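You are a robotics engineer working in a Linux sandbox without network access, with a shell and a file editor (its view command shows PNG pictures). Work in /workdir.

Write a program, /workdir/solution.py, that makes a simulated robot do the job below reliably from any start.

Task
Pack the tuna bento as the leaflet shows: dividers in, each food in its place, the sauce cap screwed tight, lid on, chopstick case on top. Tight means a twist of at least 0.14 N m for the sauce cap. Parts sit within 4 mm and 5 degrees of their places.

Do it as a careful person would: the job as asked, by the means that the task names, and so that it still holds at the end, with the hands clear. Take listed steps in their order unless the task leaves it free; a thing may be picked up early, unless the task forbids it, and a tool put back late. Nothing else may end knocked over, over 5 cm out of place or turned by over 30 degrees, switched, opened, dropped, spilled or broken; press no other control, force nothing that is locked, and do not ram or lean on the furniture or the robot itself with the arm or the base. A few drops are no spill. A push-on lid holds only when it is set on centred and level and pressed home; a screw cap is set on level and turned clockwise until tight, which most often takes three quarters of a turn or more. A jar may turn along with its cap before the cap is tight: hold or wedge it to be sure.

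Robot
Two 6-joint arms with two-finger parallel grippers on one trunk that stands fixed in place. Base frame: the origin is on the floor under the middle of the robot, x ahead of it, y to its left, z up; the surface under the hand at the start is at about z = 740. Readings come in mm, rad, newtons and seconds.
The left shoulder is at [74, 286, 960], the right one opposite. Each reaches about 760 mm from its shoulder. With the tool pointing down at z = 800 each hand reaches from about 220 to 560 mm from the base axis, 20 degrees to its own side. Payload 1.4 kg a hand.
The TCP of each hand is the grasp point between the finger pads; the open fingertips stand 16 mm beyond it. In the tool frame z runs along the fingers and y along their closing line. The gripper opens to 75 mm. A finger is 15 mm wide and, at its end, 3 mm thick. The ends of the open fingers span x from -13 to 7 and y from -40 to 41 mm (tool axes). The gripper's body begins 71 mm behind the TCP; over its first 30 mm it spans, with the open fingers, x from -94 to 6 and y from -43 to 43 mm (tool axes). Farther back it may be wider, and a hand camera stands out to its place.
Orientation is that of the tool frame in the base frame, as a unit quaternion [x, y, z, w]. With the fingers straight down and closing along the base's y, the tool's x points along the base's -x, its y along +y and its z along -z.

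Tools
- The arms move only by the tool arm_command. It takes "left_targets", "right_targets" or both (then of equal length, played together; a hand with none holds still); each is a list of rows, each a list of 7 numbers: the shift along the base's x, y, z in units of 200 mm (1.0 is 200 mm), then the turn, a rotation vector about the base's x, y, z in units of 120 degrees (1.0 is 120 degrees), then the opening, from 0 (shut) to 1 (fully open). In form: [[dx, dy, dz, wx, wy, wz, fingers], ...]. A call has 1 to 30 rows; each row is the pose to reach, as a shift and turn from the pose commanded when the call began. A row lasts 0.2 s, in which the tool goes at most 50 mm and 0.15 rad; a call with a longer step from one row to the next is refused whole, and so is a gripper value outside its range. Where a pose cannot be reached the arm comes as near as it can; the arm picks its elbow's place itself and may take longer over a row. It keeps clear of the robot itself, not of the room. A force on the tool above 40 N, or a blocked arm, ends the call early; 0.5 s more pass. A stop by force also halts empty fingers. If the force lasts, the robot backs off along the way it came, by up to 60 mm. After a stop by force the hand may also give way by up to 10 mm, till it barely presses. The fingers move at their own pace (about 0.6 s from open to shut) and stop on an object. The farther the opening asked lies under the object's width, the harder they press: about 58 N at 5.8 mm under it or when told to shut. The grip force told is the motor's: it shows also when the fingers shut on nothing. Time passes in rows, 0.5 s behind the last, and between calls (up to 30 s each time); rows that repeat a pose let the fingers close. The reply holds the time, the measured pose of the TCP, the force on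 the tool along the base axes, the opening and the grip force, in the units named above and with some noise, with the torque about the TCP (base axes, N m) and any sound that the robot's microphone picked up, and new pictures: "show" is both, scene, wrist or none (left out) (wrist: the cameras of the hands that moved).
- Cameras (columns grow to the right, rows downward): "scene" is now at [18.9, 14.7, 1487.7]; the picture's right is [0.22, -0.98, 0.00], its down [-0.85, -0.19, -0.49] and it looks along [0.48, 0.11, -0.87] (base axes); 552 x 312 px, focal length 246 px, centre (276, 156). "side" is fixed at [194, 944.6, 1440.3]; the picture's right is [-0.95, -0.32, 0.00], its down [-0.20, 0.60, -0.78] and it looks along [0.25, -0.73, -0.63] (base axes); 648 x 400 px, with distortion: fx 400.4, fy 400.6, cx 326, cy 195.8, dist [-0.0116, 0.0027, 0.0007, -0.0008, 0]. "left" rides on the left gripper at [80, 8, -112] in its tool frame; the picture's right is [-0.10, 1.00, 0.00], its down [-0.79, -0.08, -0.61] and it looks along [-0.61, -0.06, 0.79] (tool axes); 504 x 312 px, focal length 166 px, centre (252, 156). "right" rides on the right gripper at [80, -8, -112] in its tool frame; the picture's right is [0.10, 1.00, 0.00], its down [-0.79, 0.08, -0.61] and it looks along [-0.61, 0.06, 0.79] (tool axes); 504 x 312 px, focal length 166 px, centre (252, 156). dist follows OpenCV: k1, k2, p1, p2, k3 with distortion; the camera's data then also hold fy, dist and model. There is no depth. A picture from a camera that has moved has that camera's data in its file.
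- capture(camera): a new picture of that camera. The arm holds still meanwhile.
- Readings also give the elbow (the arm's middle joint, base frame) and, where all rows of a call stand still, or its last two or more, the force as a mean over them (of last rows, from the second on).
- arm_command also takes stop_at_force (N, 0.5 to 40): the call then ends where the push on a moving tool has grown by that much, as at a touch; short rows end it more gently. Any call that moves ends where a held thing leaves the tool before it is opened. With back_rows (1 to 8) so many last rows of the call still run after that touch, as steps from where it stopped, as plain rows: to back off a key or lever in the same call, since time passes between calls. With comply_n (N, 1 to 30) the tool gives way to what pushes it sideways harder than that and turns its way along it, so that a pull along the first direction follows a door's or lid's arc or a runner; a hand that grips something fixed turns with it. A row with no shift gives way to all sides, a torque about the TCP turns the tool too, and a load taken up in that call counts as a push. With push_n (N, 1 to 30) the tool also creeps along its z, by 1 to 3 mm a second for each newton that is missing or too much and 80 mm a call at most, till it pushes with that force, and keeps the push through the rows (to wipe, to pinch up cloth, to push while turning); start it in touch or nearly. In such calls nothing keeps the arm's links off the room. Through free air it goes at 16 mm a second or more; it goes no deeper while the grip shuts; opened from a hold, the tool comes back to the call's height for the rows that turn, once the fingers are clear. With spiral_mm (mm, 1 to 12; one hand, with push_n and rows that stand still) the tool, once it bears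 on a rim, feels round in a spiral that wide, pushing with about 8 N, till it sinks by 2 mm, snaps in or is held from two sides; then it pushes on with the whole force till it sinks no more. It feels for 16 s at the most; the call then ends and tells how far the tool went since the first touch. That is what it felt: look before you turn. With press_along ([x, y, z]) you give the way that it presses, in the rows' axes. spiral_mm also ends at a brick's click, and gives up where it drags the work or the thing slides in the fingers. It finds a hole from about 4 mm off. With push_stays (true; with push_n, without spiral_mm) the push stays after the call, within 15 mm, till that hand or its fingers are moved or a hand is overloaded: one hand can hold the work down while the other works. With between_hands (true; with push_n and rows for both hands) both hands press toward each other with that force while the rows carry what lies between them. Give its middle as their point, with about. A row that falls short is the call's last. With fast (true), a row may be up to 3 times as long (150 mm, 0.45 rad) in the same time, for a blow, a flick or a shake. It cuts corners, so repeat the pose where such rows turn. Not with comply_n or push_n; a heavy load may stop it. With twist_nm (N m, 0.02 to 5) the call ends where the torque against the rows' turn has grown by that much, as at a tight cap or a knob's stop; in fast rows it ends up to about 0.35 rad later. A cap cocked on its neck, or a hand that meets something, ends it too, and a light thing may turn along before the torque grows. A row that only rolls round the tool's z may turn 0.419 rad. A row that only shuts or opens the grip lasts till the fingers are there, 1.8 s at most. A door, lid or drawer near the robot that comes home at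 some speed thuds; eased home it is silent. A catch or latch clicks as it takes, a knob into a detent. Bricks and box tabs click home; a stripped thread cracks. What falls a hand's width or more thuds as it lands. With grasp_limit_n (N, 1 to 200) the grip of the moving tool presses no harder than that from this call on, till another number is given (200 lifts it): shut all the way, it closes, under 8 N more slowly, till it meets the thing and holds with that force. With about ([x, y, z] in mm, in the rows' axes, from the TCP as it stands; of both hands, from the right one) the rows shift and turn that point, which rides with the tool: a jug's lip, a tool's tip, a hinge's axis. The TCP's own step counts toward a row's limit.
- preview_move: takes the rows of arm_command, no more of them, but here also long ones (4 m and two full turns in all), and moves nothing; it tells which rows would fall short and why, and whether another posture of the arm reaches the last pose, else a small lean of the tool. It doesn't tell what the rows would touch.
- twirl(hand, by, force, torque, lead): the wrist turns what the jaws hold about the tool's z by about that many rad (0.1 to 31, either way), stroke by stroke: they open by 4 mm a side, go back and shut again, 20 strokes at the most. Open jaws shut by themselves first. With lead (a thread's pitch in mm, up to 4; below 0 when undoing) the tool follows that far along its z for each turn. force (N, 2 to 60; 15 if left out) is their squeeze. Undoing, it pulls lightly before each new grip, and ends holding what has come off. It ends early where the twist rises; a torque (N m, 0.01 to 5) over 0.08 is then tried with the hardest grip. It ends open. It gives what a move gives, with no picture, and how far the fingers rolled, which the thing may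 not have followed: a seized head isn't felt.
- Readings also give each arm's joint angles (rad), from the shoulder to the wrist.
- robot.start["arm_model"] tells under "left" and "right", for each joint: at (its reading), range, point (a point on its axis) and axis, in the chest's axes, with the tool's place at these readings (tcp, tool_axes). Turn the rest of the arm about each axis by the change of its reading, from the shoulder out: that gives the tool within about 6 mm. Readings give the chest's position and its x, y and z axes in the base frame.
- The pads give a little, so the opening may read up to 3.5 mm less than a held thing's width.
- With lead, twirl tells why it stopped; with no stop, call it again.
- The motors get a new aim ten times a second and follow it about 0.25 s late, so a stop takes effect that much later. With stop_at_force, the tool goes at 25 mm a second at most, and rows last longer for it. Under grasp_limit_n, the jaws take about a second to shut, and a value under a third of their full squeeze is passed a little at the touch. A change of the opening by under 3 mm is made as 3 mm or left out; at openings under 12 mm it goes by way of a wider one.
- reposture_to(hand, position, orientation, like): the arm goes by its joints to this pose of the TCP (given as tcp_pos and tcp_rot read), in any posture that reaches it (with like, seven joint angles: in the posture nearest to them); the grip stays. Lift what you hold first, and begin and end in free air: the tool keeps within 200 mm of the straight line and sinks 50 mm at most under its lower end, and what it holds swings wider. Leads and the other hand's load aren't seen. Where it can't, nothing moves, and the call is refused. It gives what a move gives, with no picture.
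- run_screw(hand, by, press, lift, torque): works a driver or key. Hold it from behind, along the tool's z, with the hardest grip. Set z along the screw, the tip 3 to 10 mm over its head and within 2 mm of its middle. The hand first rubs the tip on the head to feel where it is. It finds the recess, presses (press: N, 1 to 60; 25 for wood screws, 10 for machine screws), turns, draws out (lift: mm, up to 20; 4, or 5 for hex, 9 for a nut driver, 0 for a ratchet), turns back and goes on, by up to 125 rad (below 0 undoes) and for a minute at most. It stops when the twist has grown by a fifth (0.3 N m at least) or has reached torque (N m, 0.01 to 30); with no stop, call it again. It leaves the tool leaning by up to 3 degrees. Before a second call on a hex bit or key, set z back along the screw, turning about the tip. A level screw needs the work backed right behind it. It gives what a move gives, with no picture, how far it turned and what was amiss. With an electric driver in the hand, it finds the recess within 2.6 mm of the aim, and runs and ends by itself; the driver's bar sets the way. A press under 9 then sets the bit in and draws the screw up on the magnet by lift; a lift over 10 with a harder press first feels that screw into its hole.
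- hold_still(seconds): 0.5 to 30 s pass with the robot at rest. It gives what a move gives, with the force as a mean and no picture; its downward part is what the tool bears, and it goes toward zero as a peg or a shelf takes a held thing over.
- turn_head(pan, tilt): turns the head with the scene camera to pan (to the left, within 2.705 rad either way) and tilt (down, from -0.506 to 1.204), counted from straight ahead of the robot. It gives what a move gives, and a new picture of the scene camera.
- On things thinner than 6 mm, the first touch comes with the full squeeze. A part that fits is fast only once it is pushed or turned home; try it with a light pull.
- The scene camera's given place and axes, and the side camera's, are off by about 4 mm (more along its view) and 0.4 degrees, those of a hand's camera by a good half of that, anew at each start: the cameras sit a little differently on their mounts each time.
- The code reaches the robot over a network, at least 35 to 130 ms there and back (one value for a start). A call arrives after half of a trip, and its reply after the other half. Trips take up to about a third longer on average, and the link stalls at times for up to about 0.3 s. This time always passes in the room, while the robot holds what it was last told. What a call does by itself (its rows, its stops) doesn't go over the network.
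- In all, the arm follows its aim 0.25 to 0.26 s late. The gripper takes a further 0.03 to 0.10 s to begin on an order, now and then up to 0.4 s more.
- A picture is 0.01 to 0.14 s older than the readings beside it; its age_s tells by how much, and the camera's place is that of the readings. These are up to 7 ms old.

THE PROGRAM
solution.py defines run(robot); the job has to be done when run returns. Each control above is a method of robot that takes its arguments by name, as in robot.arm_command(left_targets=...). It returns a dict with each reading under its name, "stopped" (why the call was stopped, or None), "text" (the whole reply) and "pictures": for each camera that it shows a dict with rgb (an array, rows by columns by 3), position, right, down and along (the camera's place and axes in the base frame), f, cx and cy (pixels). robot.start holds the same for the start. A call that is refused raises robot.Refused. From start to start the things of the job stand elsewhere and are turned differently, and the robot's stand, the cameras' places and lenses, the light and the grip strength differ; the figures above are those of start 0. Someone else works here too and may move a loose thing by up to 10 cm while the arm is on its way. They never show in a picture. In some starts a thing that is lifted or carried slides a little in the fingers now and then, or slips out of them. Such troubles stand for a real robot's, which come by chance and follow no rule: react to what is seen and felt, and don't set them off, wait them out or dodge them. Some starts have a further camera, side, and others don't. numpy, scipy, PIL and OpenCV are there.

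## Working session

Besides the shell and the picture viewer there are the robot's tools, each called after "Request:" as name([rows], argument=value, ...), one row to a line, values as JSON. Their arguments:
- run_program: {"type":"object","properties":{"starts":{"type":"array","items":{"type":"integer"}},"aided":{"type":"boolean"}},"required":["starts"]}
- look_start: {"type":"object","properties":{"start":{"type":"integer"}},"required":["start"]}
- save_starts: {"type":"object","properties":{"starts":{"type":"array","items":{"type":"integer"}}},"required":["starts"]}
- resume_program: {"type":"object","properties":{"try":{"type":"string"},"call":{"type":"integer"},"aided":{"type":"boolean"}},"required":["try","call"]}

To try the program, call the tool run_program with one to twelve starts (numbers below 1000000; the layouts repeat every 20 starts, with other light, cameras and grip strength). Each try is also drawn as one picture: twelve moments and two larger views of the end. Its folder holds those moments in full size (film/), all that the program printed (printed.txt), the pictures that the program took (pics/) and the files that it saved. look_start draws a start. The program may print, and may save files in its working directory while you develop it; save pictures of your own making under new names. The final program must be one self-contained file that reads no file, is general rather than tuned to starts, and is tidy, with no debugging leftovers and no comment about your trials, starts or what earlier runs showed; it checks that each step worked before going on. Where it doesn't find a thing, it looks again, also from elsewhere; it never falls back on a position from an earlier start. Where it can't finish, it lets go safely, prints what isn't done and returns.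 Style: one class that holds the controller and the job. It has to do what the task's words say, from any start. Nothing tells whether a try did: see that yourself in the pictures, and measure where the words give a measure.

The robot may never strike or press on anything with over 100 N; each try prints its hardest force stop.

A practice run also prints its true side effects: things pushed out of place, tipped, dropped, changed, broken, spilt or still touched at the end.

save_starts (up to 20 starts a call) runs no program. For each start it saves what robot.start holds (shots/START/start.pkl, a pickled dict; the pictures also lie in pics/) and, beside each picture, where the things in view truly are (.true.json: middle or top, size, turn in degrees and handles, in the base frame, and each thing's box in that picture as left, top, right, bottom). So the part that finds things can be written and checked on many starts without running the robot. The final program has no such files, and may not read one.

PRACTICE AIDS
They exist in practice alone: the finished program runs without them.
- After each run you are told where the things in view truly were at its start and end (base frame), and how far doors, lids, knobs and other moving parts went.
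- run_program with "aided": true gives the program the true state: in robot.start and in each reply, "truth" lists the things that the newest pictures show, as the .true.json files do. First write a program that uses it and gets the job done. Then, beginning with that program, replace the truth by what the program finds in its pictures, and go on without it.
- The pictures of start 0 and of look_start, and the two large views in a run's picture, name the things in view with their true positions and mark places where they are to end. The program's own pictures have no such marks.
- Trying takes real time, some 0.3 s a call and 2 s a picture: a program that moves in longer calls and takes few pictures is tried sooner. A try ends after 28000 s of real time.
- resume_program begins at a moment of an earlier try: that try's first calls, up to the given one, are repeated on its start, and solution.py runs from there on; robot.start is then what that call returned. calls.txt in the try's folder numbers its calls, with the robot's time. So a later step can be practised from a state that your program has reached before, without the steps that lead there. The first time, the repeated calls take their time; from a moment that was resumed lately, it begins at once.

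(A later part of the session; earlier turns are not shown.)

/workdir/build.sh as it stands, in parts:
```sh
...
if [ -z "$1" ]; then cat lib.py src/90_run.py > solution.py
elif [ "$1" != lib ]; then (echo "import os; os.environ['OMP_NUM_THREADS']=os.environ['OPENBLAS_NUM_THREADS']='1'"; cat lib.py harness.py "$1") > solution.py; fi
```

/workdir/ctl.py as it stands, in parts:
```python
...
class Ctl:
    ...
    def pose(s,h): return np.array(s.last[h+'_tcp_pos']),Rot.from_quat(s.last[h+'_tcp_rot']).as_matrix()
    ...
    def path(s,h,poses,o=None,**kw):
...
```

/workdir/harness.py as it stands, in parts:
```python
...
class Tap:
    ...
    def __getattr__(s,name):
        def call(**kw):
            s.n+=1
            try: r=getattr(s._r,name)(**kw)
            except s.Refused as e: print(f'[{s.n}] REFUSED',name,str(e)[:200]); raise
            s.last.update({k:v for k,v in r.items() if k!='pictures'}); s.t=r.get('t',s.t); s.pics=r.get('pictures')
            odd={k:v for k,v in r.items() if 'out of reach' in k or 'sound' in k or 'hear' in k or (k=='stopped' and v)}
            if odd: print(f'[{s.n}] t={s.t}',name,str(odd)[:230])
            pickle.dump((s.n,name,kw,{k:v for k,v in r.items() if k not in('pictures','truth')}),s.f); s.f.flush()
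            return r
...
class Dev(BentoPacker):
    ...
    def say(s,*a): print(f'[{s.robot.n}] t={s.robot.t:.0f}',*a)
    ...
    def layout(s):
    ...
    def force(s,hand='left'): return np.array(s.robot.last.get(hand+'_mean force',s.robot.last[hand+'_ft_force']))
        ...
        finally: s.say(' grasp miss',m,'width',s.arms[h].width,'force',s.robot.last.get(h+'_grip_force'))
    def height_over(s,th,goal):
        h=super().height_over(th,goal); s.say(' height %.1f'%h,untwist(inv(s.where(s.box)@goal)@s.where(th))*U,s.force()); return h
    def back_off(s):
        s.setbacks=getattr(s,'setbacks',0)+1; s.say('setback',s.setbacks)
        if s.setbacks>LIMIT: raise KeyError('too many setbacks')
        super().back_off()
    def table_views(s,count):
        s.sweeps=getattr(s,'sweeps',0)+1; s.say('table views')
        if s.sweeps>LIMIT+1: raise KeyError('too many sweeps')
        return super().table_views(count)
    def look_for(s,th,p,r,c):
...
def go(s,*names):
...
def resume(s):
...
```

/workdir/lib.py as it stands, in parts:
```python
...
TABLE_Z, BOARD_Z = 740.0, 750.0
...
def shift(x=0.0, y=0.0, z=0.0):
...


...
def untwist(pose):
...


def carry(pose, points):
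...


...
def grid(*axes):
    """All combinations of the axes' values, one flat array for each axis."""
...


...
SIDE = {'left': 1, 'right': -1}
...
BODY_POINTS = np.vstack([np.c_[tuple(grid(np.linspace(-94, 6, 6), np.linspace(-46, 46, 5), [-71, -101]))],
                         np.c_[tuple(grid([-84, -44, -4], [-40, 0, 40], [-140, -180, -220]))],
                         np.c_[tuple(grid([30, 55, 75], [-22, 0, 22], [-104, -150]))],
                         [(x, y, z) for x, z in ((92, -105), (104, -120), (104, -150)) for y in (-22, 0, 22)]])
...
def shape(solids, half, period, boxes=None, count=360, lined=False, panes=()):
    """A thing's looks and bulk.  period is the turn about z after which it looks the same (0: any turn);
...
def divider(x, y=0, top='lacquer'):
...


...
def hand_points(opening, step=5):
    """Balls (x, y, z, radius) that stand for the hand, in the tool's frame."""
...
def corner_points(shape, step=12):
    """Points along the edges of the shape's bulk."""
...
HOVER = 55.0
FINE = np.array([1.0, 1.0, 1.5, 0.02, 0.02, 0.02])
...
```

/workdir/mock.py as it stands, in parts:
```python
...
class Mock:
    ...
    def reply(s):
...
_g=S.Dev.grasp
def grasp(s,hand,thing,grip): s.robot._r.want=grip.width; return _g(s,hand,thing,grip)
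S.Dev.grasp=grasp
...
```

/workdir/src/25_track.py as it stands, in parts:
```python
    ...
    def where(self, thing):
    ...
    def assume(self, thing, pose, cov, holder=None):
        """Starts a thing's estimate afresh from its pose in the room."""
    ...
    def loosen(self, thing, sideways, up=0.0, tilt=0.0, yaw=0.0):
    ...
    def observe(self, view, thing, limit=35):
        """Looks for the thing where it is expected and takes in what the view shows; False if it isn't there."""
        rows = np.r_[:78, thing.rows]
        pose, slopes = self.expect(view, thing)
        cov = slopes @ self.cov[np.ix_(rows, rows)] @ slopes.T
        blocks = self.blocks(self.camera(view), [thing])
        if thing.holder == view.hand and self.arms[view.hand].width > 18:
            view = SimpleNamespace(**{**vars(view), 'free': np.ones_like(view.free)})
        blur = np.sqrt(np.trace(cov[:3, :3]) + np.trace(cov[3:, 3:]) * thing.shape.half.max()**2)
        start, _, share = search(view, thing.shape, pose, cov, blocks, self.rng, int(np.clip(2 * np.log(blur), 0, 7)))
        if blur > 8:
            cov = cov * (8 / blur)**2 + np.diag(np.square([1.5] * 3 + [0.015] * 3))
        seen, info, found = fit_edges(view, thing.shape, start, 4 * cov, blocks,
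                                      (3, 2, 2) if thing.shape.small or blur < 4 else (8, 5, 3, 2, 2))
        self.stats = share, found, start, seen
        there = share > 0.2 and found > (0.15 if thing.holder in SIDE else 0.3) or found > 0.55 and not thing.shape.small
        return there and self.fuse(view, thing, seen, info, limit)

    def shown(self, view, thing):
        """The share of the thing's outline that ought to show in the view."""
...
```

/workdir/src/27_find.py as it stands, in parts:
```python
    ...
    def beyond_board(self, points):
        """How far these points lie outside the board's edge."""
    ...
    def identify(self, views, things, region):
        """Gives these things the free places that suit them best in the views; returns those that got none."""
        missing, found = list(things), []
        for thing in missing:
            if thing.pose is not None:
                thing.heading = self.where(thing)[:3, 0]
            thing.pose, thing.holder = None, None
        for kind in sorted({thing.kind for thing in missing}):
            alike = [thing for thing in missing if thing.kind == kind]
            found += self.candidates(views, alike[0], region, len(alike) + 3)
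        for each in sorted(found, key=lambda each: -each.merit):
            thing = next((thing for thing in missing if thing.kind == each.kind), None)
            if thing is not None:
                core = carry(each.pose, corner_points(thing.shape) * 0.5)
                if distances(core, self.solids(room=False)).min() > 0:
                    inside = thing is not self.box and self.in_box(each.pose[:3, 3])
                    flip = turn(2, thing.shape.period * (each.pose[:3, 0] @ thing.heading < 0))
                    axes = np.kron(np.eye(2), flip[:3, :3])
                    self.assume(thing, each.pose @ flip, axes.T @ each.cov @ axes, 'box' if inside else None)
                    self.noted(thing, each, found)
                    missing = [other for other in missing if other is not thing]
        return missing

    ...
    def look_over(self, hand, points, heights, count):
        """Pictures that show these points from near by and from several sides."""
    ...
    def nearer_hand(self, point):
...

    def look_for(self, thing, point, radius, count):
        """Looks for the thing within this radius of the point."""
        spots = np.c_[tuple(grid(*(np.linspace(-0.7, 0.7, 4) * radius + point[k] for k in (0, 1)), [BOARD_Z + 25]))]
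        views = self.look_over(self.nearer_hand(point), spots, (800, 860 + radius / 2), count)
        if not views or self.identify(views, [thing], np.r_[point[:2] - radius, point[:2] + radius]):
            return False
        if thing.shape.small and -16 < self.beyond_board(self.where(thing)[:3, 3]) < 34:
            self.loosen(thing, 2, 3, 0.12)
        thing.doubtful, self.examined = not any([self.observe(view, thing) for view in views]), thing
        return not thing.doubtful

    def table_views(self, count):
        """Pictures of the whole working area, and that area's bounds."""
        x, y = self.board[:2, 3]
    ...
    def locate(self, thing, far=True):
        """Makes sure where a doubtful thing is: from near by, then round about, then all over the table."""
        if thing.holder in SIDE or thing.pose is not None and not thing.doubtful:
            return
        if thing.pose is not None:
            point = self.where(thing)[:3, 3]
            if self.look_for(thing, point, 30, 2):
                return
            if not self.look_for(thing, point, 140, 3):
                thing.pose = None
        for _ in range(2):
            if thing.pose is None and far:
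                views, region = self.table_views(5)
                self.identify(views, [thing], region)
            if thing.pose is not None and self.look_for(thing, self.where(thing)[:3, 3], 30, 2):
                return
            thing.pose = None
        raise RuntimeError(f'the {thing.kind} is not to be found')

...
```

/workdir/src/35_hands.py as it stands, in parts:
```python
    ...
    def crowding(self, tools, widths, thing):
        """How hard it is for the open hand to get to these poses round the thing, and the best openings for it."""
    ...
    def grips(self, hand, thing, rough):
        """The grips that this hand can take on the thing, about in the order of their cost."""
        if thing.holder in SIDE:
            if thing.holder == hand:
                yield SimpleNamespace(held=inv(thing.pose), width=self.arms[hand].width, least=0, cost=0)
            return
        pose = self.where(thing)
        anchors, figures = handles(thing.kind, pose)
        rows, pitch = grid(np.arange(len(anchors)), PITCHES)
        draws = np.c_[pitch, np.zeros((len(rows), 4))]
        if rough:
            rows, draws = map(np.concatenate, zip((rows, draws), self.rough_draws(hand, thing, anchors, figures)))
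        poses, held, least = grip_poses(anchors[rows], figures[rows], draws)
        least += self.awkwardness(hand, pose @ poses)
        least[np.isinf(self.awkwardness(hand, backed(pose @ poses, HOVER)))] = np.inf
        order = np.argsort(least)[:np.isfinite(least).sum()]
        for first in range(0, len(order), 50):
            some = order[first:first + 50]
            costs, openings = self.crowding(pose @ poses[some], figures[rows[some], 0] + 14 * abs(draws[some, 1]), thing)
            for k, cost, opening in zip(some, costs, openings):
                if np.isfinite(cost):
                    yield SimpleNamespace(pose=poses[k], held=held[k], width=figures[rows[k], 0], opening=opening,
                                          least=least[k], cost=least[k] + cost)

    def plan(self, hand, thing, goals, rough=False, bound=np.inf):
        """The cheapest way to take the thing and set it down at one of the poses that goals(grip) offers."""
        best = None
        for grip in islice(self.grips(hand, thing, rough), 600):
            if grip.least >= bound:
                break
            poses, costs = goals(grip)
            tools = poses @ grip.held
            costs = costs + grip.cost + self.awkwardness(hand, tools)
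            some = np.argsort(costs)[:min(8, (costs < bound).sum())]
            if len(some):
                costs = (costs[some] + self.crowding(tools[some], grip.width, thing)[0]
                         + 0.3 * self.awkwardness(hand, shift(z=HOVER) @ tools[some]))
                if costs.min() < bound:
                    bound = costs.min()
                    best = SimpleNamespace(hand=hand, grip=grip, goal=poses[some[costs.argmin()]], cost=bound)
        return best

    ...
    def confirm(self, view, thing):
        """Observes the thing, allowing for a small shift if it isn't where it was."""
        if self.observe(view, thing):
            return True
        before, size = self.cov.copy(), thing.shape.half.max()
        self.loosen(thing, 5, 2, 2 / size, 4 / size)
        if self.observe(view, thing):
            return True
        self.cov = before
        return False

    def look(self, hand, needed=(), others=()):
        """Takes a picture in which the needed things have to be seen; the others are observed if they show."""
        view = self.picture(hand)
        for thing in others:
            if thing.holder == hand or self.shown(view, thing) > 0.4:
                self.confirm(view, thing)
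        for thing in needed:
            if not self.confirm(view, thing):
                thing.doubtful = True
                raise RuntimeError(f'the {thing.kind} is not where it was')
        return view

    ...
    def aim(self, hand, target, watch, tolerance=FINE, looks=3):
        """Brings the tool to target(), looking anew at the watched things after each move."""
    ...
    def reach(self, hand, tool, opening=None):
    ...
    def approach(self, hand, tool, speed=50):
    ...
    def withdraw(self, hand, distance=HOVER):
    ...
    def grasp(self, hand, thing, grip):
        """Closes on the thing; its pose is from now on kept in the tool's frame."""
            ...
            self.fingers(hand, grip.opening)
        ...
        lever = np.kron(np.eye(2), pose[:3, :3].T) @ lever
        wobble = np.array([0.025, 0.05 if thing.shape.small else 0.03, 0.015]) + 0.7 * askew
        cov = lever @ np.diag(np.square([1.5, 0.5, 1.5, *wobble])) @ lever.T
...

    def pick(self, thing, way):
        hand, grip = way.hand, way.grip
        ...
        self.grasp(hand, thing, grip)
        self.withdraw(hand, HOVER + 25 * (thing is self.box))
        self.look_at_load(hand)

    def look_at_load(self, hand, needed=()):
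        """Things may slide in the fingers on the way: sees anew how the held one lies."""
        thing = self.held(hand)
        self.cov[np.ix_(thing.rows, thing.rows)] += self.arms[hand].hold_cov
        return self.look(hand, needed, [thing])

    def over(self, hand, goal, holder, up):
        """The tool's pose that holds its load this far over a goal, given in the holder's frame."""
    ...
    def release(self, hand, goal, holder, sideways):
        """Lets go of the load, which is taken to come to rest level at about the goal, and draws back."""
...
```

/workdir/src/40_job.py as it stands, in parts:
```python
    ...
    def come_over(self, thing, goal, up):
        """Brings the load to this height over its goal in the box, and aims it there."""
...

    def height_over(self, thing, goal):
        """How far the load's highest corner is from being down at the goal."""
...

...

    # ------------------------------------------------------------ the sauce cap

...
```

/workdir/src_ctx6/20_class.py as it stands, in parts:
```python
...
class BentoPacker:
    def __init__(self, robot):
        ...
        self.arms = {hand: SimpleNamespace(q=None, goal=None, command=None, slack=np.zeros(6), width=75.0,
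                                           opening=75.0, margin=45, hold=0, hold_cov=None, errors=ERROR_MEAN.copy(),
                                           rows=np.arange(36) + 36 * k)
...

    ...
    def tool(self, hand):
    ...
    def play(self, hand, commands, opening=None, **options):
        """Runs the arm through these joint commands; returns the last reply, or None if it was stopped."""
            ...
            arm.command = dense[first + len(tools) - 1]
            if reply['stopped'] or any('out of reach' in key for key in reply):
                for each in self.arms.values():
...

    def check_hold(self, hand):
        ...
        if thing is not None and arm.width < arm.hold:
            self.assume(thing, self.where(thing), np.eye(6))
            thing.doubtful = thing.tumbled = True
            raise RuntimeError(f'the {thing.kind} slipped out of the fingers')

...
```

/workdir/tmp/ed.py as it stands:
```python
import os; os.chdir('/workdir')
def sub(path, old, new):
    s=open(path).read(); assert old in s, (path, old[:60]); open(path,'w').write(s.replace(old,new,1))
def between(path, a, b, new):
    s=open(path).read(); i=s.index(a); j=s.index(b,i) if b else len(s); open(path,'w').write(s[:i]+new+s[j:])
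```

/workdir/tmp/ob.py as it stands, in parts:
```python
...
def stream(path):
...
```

```bash
cd /workdir; python - <<'E'
import sys; sys.path.insert(0,'tmp')
from ob import *
U=np.array([1,1,1,57.3,57.3,57.3])
for r in (7,12):
  for o in stream(f'runs/026_start{r}/obs.pkl'):
    if o['kind']=='long divider' and o['held']=='left' and o['n']<(150 if r==7 else 217): print(r,o['n'],np.round(o['stats'],2),o['ok'],untwist(inv(o['M0'])@o['M1'])*U,np.sqrt(np.diag(o['cov']))*U)
E
python tmp/v1.py 026_7:112:long 026_7:114:long 026_7:121:long 026_12:180:long 026_12:182:long 026_12:192:long 
```

```text
7 112 [0.34 0.81] True [-0.89 -0.43  0.53  1.88  2.5   1.04] [2.22 1.2  2.79 2.03 2.43 1.24]
7 114 [0.68 0.21] True [-1.21  0.74 -3.21  1.35 -3.63 -0.78] [1.61 0.99 3.13 1.74 2.55 0.91]
7 116 [0.46 0.17] True [ 0.88  0.01 -2.11 -0.1   0.26  0.02] [0.35 0.85 2.62 1.56 0.57 0.47]
7 121 [0.5  0.33] False [-0.  0.  0. -0. -0. -0.] [0.26 0.82 2.47 1.12 0.45 0.44]
7 121 [0.74 0.29] True [ 0.87  4.36 -0.   -0.07  0.03  1.39] [5.01 5.07 3.18 1.49 1.07 2.  ]
7 128 [0.81 0.03] False [ 0.  0.  0. -0. -0.  0.] [0.54 2.95 3.11 1.45 0.34 1.46]
7 128 [0.79 0.24] True [ 0.61  4.12  0.31 -0.07 -0.28 -0.53] [5.03 5.81 3.7  1.75 1.03 2.44]
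7 135 [0.86 0.23] False [-0.  0.  0. -0.  0. -0.] [0.57 3.62 3.61 1.75 0.3  1.78]
7 135 [0.73 0.3 ] True [ 2.96  6.7   0.69 -0.1  -0.73 -0.19] [5.03 6.17 4.13 2.   1.02 2.64]
7 137 [0.69 0.34] False [-0.  0.  0.  0.  0. -0.] [0.57 1.67 4.09 2.   0.3  0.7 ]
7 137 [0.61 0.34] True [ 2.6  -0.96  1.14  0.42 -1.17 -1.3 ] [5.03 5.27 4.55 2.23 1.02 2.07]
7 139 [0.72 0.32] True [ 0.63  1.18 -2.41 -0.82 -0.29 -0.16] [0.54 1.48 4.06 2.21 0.31 0.52]
7 142 [0.68 0.29] True [ 0.1   0.79 -1.4  -0.27 -0.05 -0.26] [0.21 1.26 3.72 2.11 0.21 0.4 ]
7 147 [0.72 0.3 ] True [ 0.37  0.43  1.22 -0.19 -0.18 -0.29] [0.16 1.17 3.45 2.08 0.17 0.33]
7 149 [0.7  0.22] True [ 3.    0.11  0.19 -0.11 -1.52  0.16] [1.56 1.38 3.8  2.52 1.73 0.91]
12 180 [0.48 0.75] True [-0.35 -0.5  -1.47  0.31 -0.73  0.5 ] [2.2  1.16 2.72 2.03 2.43 1.23]
12 182 [0.69 0.27] False [ 0.  0.  0.  0. -0.  0.] [1.57 1.01 2.79 2.42 1.83 0.89]
12 182 [0.96 0.33] True [ 2.72  4.86 -0.38 -0.27 -0.24  0.05] [5.24 5.1  3.43 2.61 2.07 2.14]
12 184 [0.97 0.15] False [ 0.  0. -0. -0. -0.  0.] [0.57 2.69 3.06 2.57 0.35 1.37]
12 184 [0.91 0.17] False [ 0.  0. -0. -0. -0.  0.] [5.03 5.68 3.66 2.75 1.04 2.38]
12 186 [0.94 0.21] True [ 1.15  1.69 -0.4  -3.61 -0.36 -1.76] [0.57 2.69 3.06 2.57 0.35 1.37]
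12 192 [0.93 0.12] False [-0. -0.  0. -0. -0. -0.] [0.25 2.21 2.91 2.26 0.32 1.14]
12 192 [0.96 0.09] False [-0. -0.  0. -0. -0. -0.] [5.01 5.47 3.54 2.46 1.03 2.26]
12 194 [0.83 0.12] False [ 0.  0.  0. -0.  0.  0.] [0.25 2.21 2.91 2.26 0.32 1.14]
12 194 [0.85 0.15] True [ 6.85  9.3  -0.02 -2.18 -0.82 -5.76] [5.01 5.47 3.53 2.46 1.03 2.26]
12 201 [0.82 0.07] False [ 0. -0.  0.  0.  0.  0.] [0.67 2.31 3.35 2.24 0.78 1.22]
12 201 [0.83 0.1 ] False [ 0. -0.  0.  0.  0.  0.] [5.04 5.5  3.9  2.45 1.25 2.3 ]
12 208 [0.79 0.14] False [ 0.  0.  0.  0. -0. -0.] [0.67 2.31 3.35 2.24 0.78 1.22]
12 208 [0.84 0.18] True [ 2.69  1.62 -1.42  0.25 -1.43  0.18] [5.04 5.5  3.9  2.45 1.25 2.3 ]
12 215 [0.65 0.17] True [ 0.31  1.75  2.37  0.56 -0.5  -1.89] [0.56 2.14 3.58 2.4  0.67 1.09]
```

View /workdir/tmp/a.png

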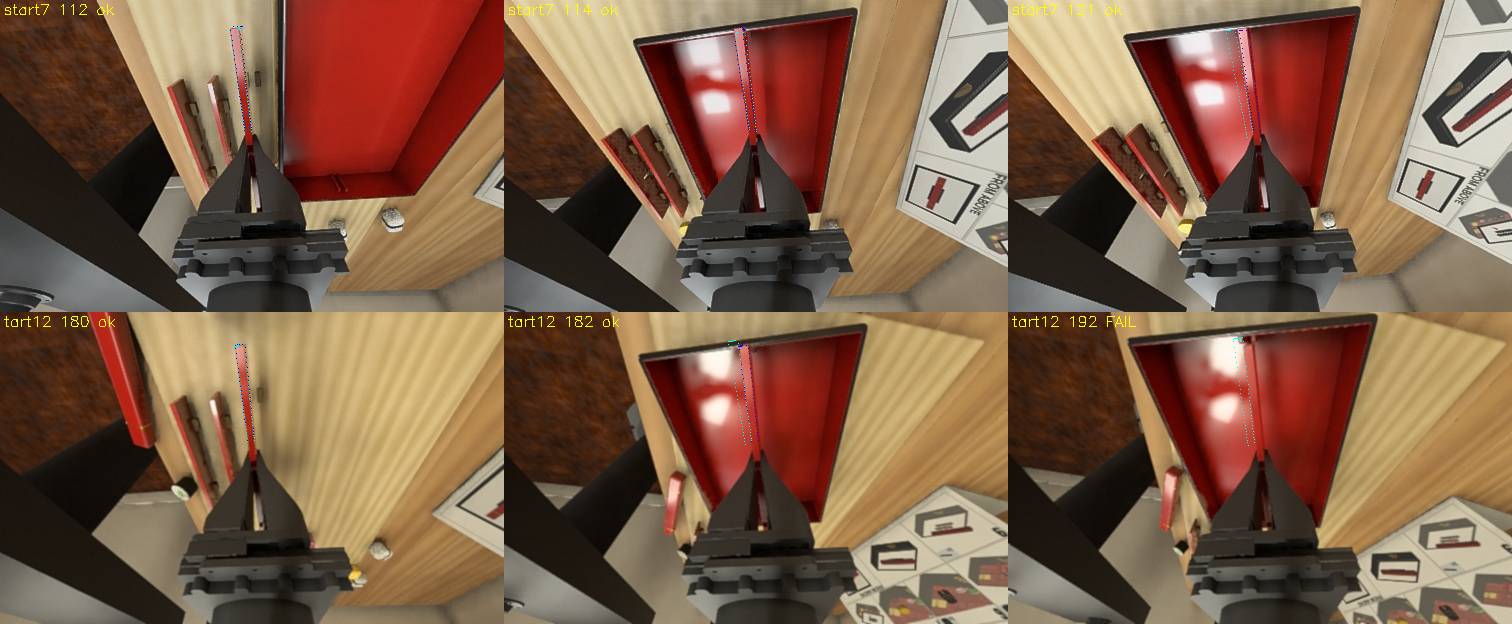

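```bash
cd /workdir; python - <<'E'
import sys; sys.path.insert(0,'tmp')
from ob import *
for n,name,kw,r in stream('runs/026_start2/calls.pkl'):
    if (124<=n<=131 or 191<=n<=200) and 'left_tcp_pos' in r: print(n,name,[k for k in kw],r['left_tcp_pos'],r['left_ft_force'],r['left_width'],r['stopped'],[ (k,v) for k,v in r.items() if 'sound' in k or 'mic' in k])
    if n in (127,196): print(r['text'][:600])
U=np.array([1,1,1,57.3,57.3,57.3])
for o in stream(f'runs/026_start2/obs.pkl'):
    if o['kind']=='box' and 124<o['n']<205: print(o['n'],o['hand'],np.round(o['stats'],2),o['ok'],untwist(inv(o['M0'])@o['M1'])*U,np.sqrt(np.diag(o['cov']))*U)
E
python tmp/v1.py 026_2:126:box 026_2:137:box 026_2:193:box 026_2:199:box 026_2:201:box 026_2:203:box
```

```text
124 arm_command ['left_targets', 'grasp_limit_n'] [530.3, 144.9, 791.0] [-10.5, 3.6, -0.7] 4.9 None []
125 arm_command ['left_targets'] [520.9, 154.9, 847.0] [-1.4, 0.6, -7.4] 4.9 None []
127 arm_command ['left_targets'] [477.8, 178.1, 896.8] [1.5, -0.1, 0.4] 0.0 stopped in row 11 (left hand): the held thing left the tool; the commanded pose is now the measured one []
t: 286.8
left_tcp_pos: [477.8, 178.1, 896.8]
left_tcp_rot: [0.049, 0.998, 0.003, 0.047]
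left_ft_force: [1.5, -0.1, 0.4]
left_torque: [0.0, 0.0, 0.02]
left_width: 0.0
left_grip_force: 44.4
left_joint angles: [0.276, 0.775, 0.0, 1.072, 1.206, 1.597, 0.176]
left_elbow: [256.9, 244.1, 1149.1]
right_tcp_pos: [277.7, -334.4, 1213.4]
right_tcp_rot: [0.067, 0.908, -0.03, 0.414]
right_ft_force: [0.2, 0.4, 0.1]
right_torque: [0.01, 0.01, -0.01]
right_width: 74.9
right_grip_force: 0.0
right_joint angles: [-0.162, -0.405, 0.0, 1.29, 1.4, 1.559, -0.01]
right_elbow: [-23.1, -286.2, 1203.2]
left joints allow
128 reposture_to ['hand', 'position', 'orientation'] [477.7, 177.8, 896.7] [-0.2, -0.4, 0.0] 0.0 None []
129 arm_command ['left_targets'] [505.2, 121.7, 916.8] [11.1, -4.7, 1.8] 74.9 None []
131 arm_command ['left_targets'] [509.1, 212.2, 884.4] [1.3, -0.1, 2.0] 74.9 None []
191 arm_command ['right_targets'] [140.1, 543.0, 1093.0] [0.5, 1.6, -0.8] 74.9 None []
192 arm_command ['left_targets'] [508.8, 57.0, 812.1] [-7.6, 4.3, 0.0] 74.9 None []
194 arm_command ['left_targets'] [422.1, 33.7, 801.6] [-0.7, 0.1, 4.1] 74.9 None []
196 arm_command ['left_targets'] [425.9, 32.0, 845.6] [-0.3, 0.3, -0.1] 24.8 stopped in row 5 (left hand): the held thing left the tool; the commanded pose is now the measured one []
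t: 464.6
left_tcp_pos: [425.9, 32.0, 845.6]
left_tcp_rot: [0.961, 0.18, 0.198, -0.069]
left_ft_force: [-0.3, 0.3, -0.1]
left_torque: [-0.01, 0.03, 0.01]
left_width: 24.8
left_grip_force: 0.1
left_joint angles: [0.866, 0.668, 0.0, 1.611, 0.78, 1.986, -1.923]
left_elbow: [179.1, 159.8, 1167.1]
right_tcp_pos: [277.8, -333.8, 1211.0]
right_tcp_rot: [0.069, 0.909, -0.032, 0.41]
right_ft_force: [0.5, 0.7, 1.0]
right_torque: [0.0, -0.01, -0.03]
right_width: 74.9
right_grip_force: 0.0
right_joint angles: [-0.154, -0.405, 0.0, 1.299, 1.4, 1.571, -0.002]
right_elbow: [-22.8, -287.1, 1203.0]
left joints 
197 reposture_to ['hand', 'position', 'orientation'] [426.0, 32.2, 845.5] [0.3, -0.5, 0.5] 24.8 None []
198 arm_command ['left_targets'] [482.1, 201.9, 846.3] [-9.7, 1.6, -0.9] 24.8 None []
200 arm_command ['left_targets'] [482.3, 199.6, 832.4] [1.7, 0.8, 3.3] 24.8 None []
126 left [0.89 0.99] True [ 1.35  0.75  0.17 -0.17  0.04  0.39] [2.99 1.03 3.85 2.06 2.43 1.27]
130 left [0.78 0.97] True [31.35  0.35 -0.18  1.85 -0.96  0.52] [8.41 8.41 2.5  1.46 1.47 2.34]
133 left [0.7  0.85] True [ 2.37 -0.79 -2.06 -0.21 -0.31 -0.16] [1.61 1.61 1.43 0.44 0.39 0.32]
137 left [0.79 0.61] False [-0. -0.  0. -0.  0.  0.] [1.36 1.71 1.42 0.34 0.35 0.16]
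141 left [0.89 0.95] True [-0.54 -0.31  0.94 -0.25  0.15  0.04] [1.97 1.67 1.58 0.35 0.43 0.33]
193 left [0.84 0.73] True [ 8.72  4.02  1.67  0.3  -0.02 -3.63] [8.33 8.35 2.41 1.46 1.47 2.34]
195 left [0.78 0.68] True [-2.54 -2.86 -1.3   1.29 -1.75 -1.41] [2.68 1.53 1.61 0.81 0.75 0.86]
199 left [0.56 0.06] False [0. 0. 0. 0. 0. 0.] [2.01 1.89 1.56 0.44 0.42 0.35]
199 left [0.6 0.6] False [0. 0. 0. 0. 0. 0.] [5.39 5.34 2.54 1.03 1.02 1.89]
201 left [0.62 0.09] False [ 0.  0.  0. -0. -0. -0.] [1.91 1.81 1.55 0.44 0.41 0.35]
201 left [0.6  0.57] False [ 0.  0.  0. -0. -0. -0.] [5.35 5.32 2.54 1.03 1.02 1.89]
203 left [0.62 0.55] False [ 0.  0.  0. -0. -0.  0.] [1.82 1.78 1.54 0.44 0.41 0.35]
203 left [0.66 0.64] True [-1.54  8.47  3.72  1.37 -3.27  3.93] [5.32 5.31 2.53 1.03 1.02 1.89]
```

View /workdir/tmp/a.png

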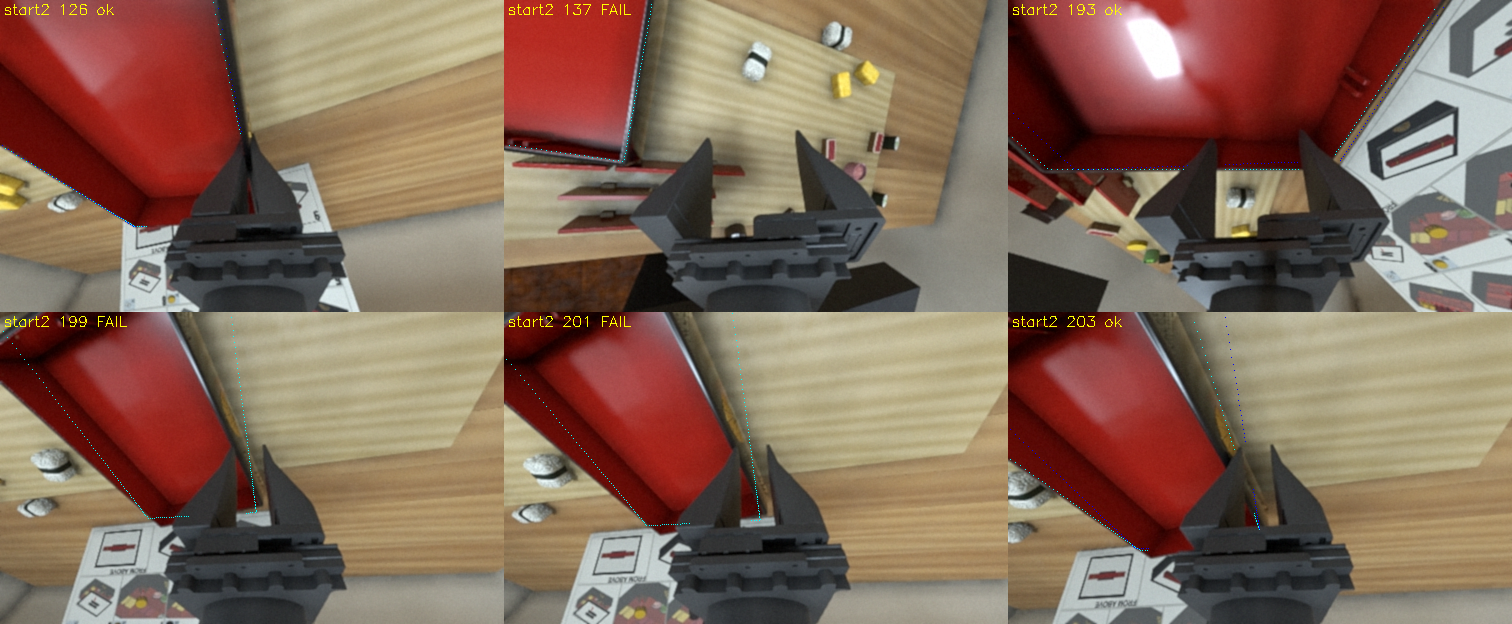

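```bash
cd /workdir; python - <<'E'
import sys; sys.path.insert(0,'tmp')
from ed import *
# in-hand
sub('src/25_track.py',"""share > 0.2 and found > (0.15 if thing.holder in SIDE else 0.3) or found""","""share > 0.2 and found > 0.3 or found""")
sub('src/35_hands.py',"""        self.loosen(thing, 5, 2, 2 / size, 4 / size)
        if self.observe""","""        if thing.holder in SIDE:
            self.cov[np.ix_(thing.rows, thing.rows)] += 25 * self.arms[thing.holder].sliding
        else:
            self.loosen(thing, 5, 2, 2 / size, 4 / size)
        if self.observe""")
sub('src/35_hands.py',"""            if thing.holder == hand or self.shown(view, thing) > 0.4:
                self.confirm(view, thing)""","""            if self.camouflaged(thing):
                continue
            if thing.holder == hand or self.shown(view, thing) > 0.4:
                self.confirm(view, thing)""")
sub('src/35_hands.py',"""    def look(self, hand""","""    def camouflaged(self, thing):
        \"\"\"A red divider doesn't show against the box's red lining.\"\"\"
        return thing.kind.endswith('divider') and any(map(self.in_box, carry(self.where(thing), corner_points(thing.shape, 60))))

    def look(self, hand""")
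between('src/35_hands.py',"        wobble = np.array([0.025","    def pick(self","""        size = max(thing.shape.half.max(), 25)
        wobble = np.array([0.5 / size + 0.005, 1.2 / size, 0.3 / size]) + 0.7 * askew
        cov, arm.sliding = (lever @ np.diag(np.square(spreads)) @ lever.T
                            for spreads in ([1.2, 0.4, 1.2, *wobble], [0.7, 0.1, 0.7, 0.002, 0.9 / size, 0.002]))
        for each in (cov, arm.sliding) * (not thing.shape.period):
            each[5], each[:, 5] = 0, 0
        self.assume(thing, self.tool(hand) @ pose, cov, hand)
        arm.hold = max(grip.width - 7, 0.7)

""")
sub('src/35_hands.py',"+= self.arms[hand].hold_cov","+= self.arms[hand].sliding")
sub('src/20_class.py',"hold=0, hold_cov=None,","hold=0, sliding=None,")
sub('src/20_class.py',"""            self.assume(thing, self.where(thing), np.eye(6))
""","""            pose = self.where(thing)
            self.assume(thing, shift(z=BOARD_Z + thing.shape.half[2] - pose[2, 3]) @ pose, np.eye(6))
""")
sub('src/20_class.py',"""            if reply['stopped'] or any('out of reach' in key for key in reply):""","""            if reply['stopped'] or 'push_n' in options or any('out of reach' in key for key in reply):""")
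sub('src/30_plan.py',"""        if thing is not None:
            load = carry""","""        if thing is None:
            balls = np.r_[balls, hand_points(opening / 3, 12)[:-len(BODY_POINTS)]]
        else:
            load = carry""")
between('src/27_find.py',"    def look_for(self","    def table_views","""    def look_for(self, thing, point, radius, count):
        \"\"\"Looks for the thing within this radius of the point.\"\"\"
        extent, low = (radius, 800) if thing.shape.small else (radius + 100, 890)
        spots = np.c_[tuple(grid(*(np.linspace(-0.7, 0.7, 4) * extent + point[k] for k in (0, 1)), [BOARD_Z + 25]))]
        views = self.look_over(self.nearer_hand(point), spots, (low, low + 60 + radius / 2), count)
        if not views or self.identify(views, [thing], np.r_[point[:2] - radius, point[:2] + radius]):
            return False
        if thing.shape.small and -16 < self.beyond_board(self.where(thing)[:3, 3]) < 34:
            self.loosen(thing, 2, 3, 0.12)
        thing.doubtful, self.examined = not any([self.observe(view, thing) for view in views]), thing
        return not thing.doubtful

""")
sub('src/27_find.py',"""            if not self.look_for(thing, point, 140, 3):
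                thing.pose = None
""","""            if not self.look_for(thing, point, 140, 3):
                thing.pose = None
            elif not thing.shape.small:
                return
""")
sub('src/27_find.py',"""            if self.look_for(thing, point, 30, 2):
                return
            if not""","""            if thing.shape.small and self.look_for(thing, point, 30, 2):
                return
            if not""")
sub('src/35_hands.py',"""                costs = (costs[some] + self.crowding(tools[some], grip.width, thing)[0]
""","""                costs = (costs[some] + self.crowding(tools[some], grip.width, thing)[0].clip(0, 50 * (grip.least == 0) or None)
""")
between('src/40_job.py',"    def height_over(self","    # ------------------------------------------------------------ the sauce cap","""    def offsets(self, thing, goal):
        \"\"\"How far each corner of the load is from where it would be at the goal, along the goal's axes.\"\"\"
        self.look_at_load('left', [self.box])
        corners = corner_points(thing.shape)
        return carry(inv(self.where(self.box) @ goal) @ self.where(thing), corners) - corners

    def work_in(self, thing, goal, heights, slop):
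        \"\"\"Lowers a close fit through these heights over its goal, and feels for the way in if it catches on an edge.\"\"\"
        for up in heights:
            self.approach('left', self.over('left', goal, 'box', up), 25)
            if self.offsets(thing, goal)[:, 2].max() > max(up, 0) + slop:
                self.play('left', [self.arms['left'].command] * 3, push_n=10, spiral_mm=4, press_along=[0, 0, -1])
                self.loosen(self.box, 1.5, 0, 0, 0.015)
                if self.offsets(thing, goal)[:, 2].max() > slop:
                    raise RuntimeError(f'the {thing.kind} does not go in')
                return

    def slot_in(self, divider, goal):
        if self.camouflaged(divider):
            self.reach('left', self.arms['left'].lifted)
            self.look_at_load('left')
        self.come_over(divider, goal, 52)
        self.approach('left', self.over('left', goal, 'box', 38), 25)
        self.aim('left', lambda: self.over('left', goal, 'box', 38), [self.box], FINE * [0.8, 0.6, 1, 1, 0.6, 0.4])
        self.work_in(divider, goal, (24, 8, -6), 5)
        self.approach('left', self.over('left', goal, 'box', 0), 25)
        if abs(self.offsets(divider, goal)[:, 1]).max() > 4.5:
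            raise RuntimeError(f'the {divider.kind} stands beside its slot')
        self.release('left', goal, 'box', 1)
        self.assume(divider, self.where(self.box) @ goal, np.diag(FINE**2) / 4, 'box')

    def press_on(self, lid, goal):
        self.come_over(lid, goal, 11)
        self.aim('left', lambda: self.over('left', goal, 'box', 11), [self.box, lid], FINE * [0.5, 0.5, 1, 0.5, 0.4, 0.3])
        self.work_in(lid, goal, [-10], 3.5)
        self.approach('left', self.over('left', goal, 'box', -48), 30)
        self.approach('left', self.over('left', goal, 'box', 0), 50)
        self.release('left', goal, 'box', 1)
        self.look('left', [self.box, lid])

    def lay_on(self, case, goal):
        self.come_over(case, goal, 17)
        self.work_in(case, goal, [-2], 4)
        self.release('left', goal, 'box', 1)
        self.look('left', [self.box, case])

""")
sub('src/35_hands.py',"""        self.withdraw(hand, HOVER + 25 * (thing is self.box))
        self.look_at_load(hand)
""","""        self.withdraw(hand, HOVER + 25 * (thing is self.box))
        self.arms[hand].lifted = self.tool(hand)
        self.look_at_load(hand)
""")
sub('src/20_class.py',"hold=0, sliding=None,","hold=0, sliding=None, lifted=None,")
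between('harness.py',"    def height_over","    def back_off","""    def offsets(s,th,goal):
        h=super().offsets(th,goal); s.say(' height %.1f'%h[:,2].max(),untwist(inv(s.where(s.box)@goal)@s.where(th))*U,s.force()); return h
""")
sub('harness.py',"""            if odd: print(""","""            if 'push_n' in kw: odd=r['text'].split('chest')[-1][-400:]
            if odd: print(""")
sub('harness.py',"name,str(odd)[:230])","name,str(odd)[:400])")
E
cat > exp/j2.py <<'E'
def experiment(s):
    s.quiet=True; todo=resume(s); n=s.layout() if 'survey' in todo else -1
    if n in (12,1): todo=['survey','box','fan','pot','cap','tight','lid','case']
    if n in (0,5): todo=['survey','box','fan','rolls','cups','omelette','rice','tuna']
    go(s,*todo)
E
./build.sh exp/j2.py; timeout 500 python mock.py 4 | tail -3
```

```text
[618] t=1069 done cap KeyError: 'too many setbacks' real 26 cpu 26
   sim 1069 s, cpu 26 s
```

```bash
cd /workdir; python - <<'E'
import sys; sys.path.insert(0,'tmp')
from ed import *
sub('src/35_hands.py',""".clip(0, 50 * (grip.least == 0) or None)
""",""".clip(0, worst)
""")
sub('src/35_hands.py',"""        best = None
        for grip in islice""","""        best, worst = None, 50 if thing.holder == hand and not thing.shape.small else np.inf
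        for grip in islice""")
sub('mock.py',"def grasp(s,hand,thing,grip): s.robot._r.want=grip.width;","def grasp(s,hand,thing,grip): s.robot._r.want=min(grip.width,37 if 'closed' in thing.kind else 99);")
E
./build.sh exp/j2.py; timeout 500 python mock.py 4 | tail -3
```

```text
[1266] t=3065 done cap RuntimeError: tight did not succeed real 32 cpu 32
   sim 3065 s, cpu 32 s
```

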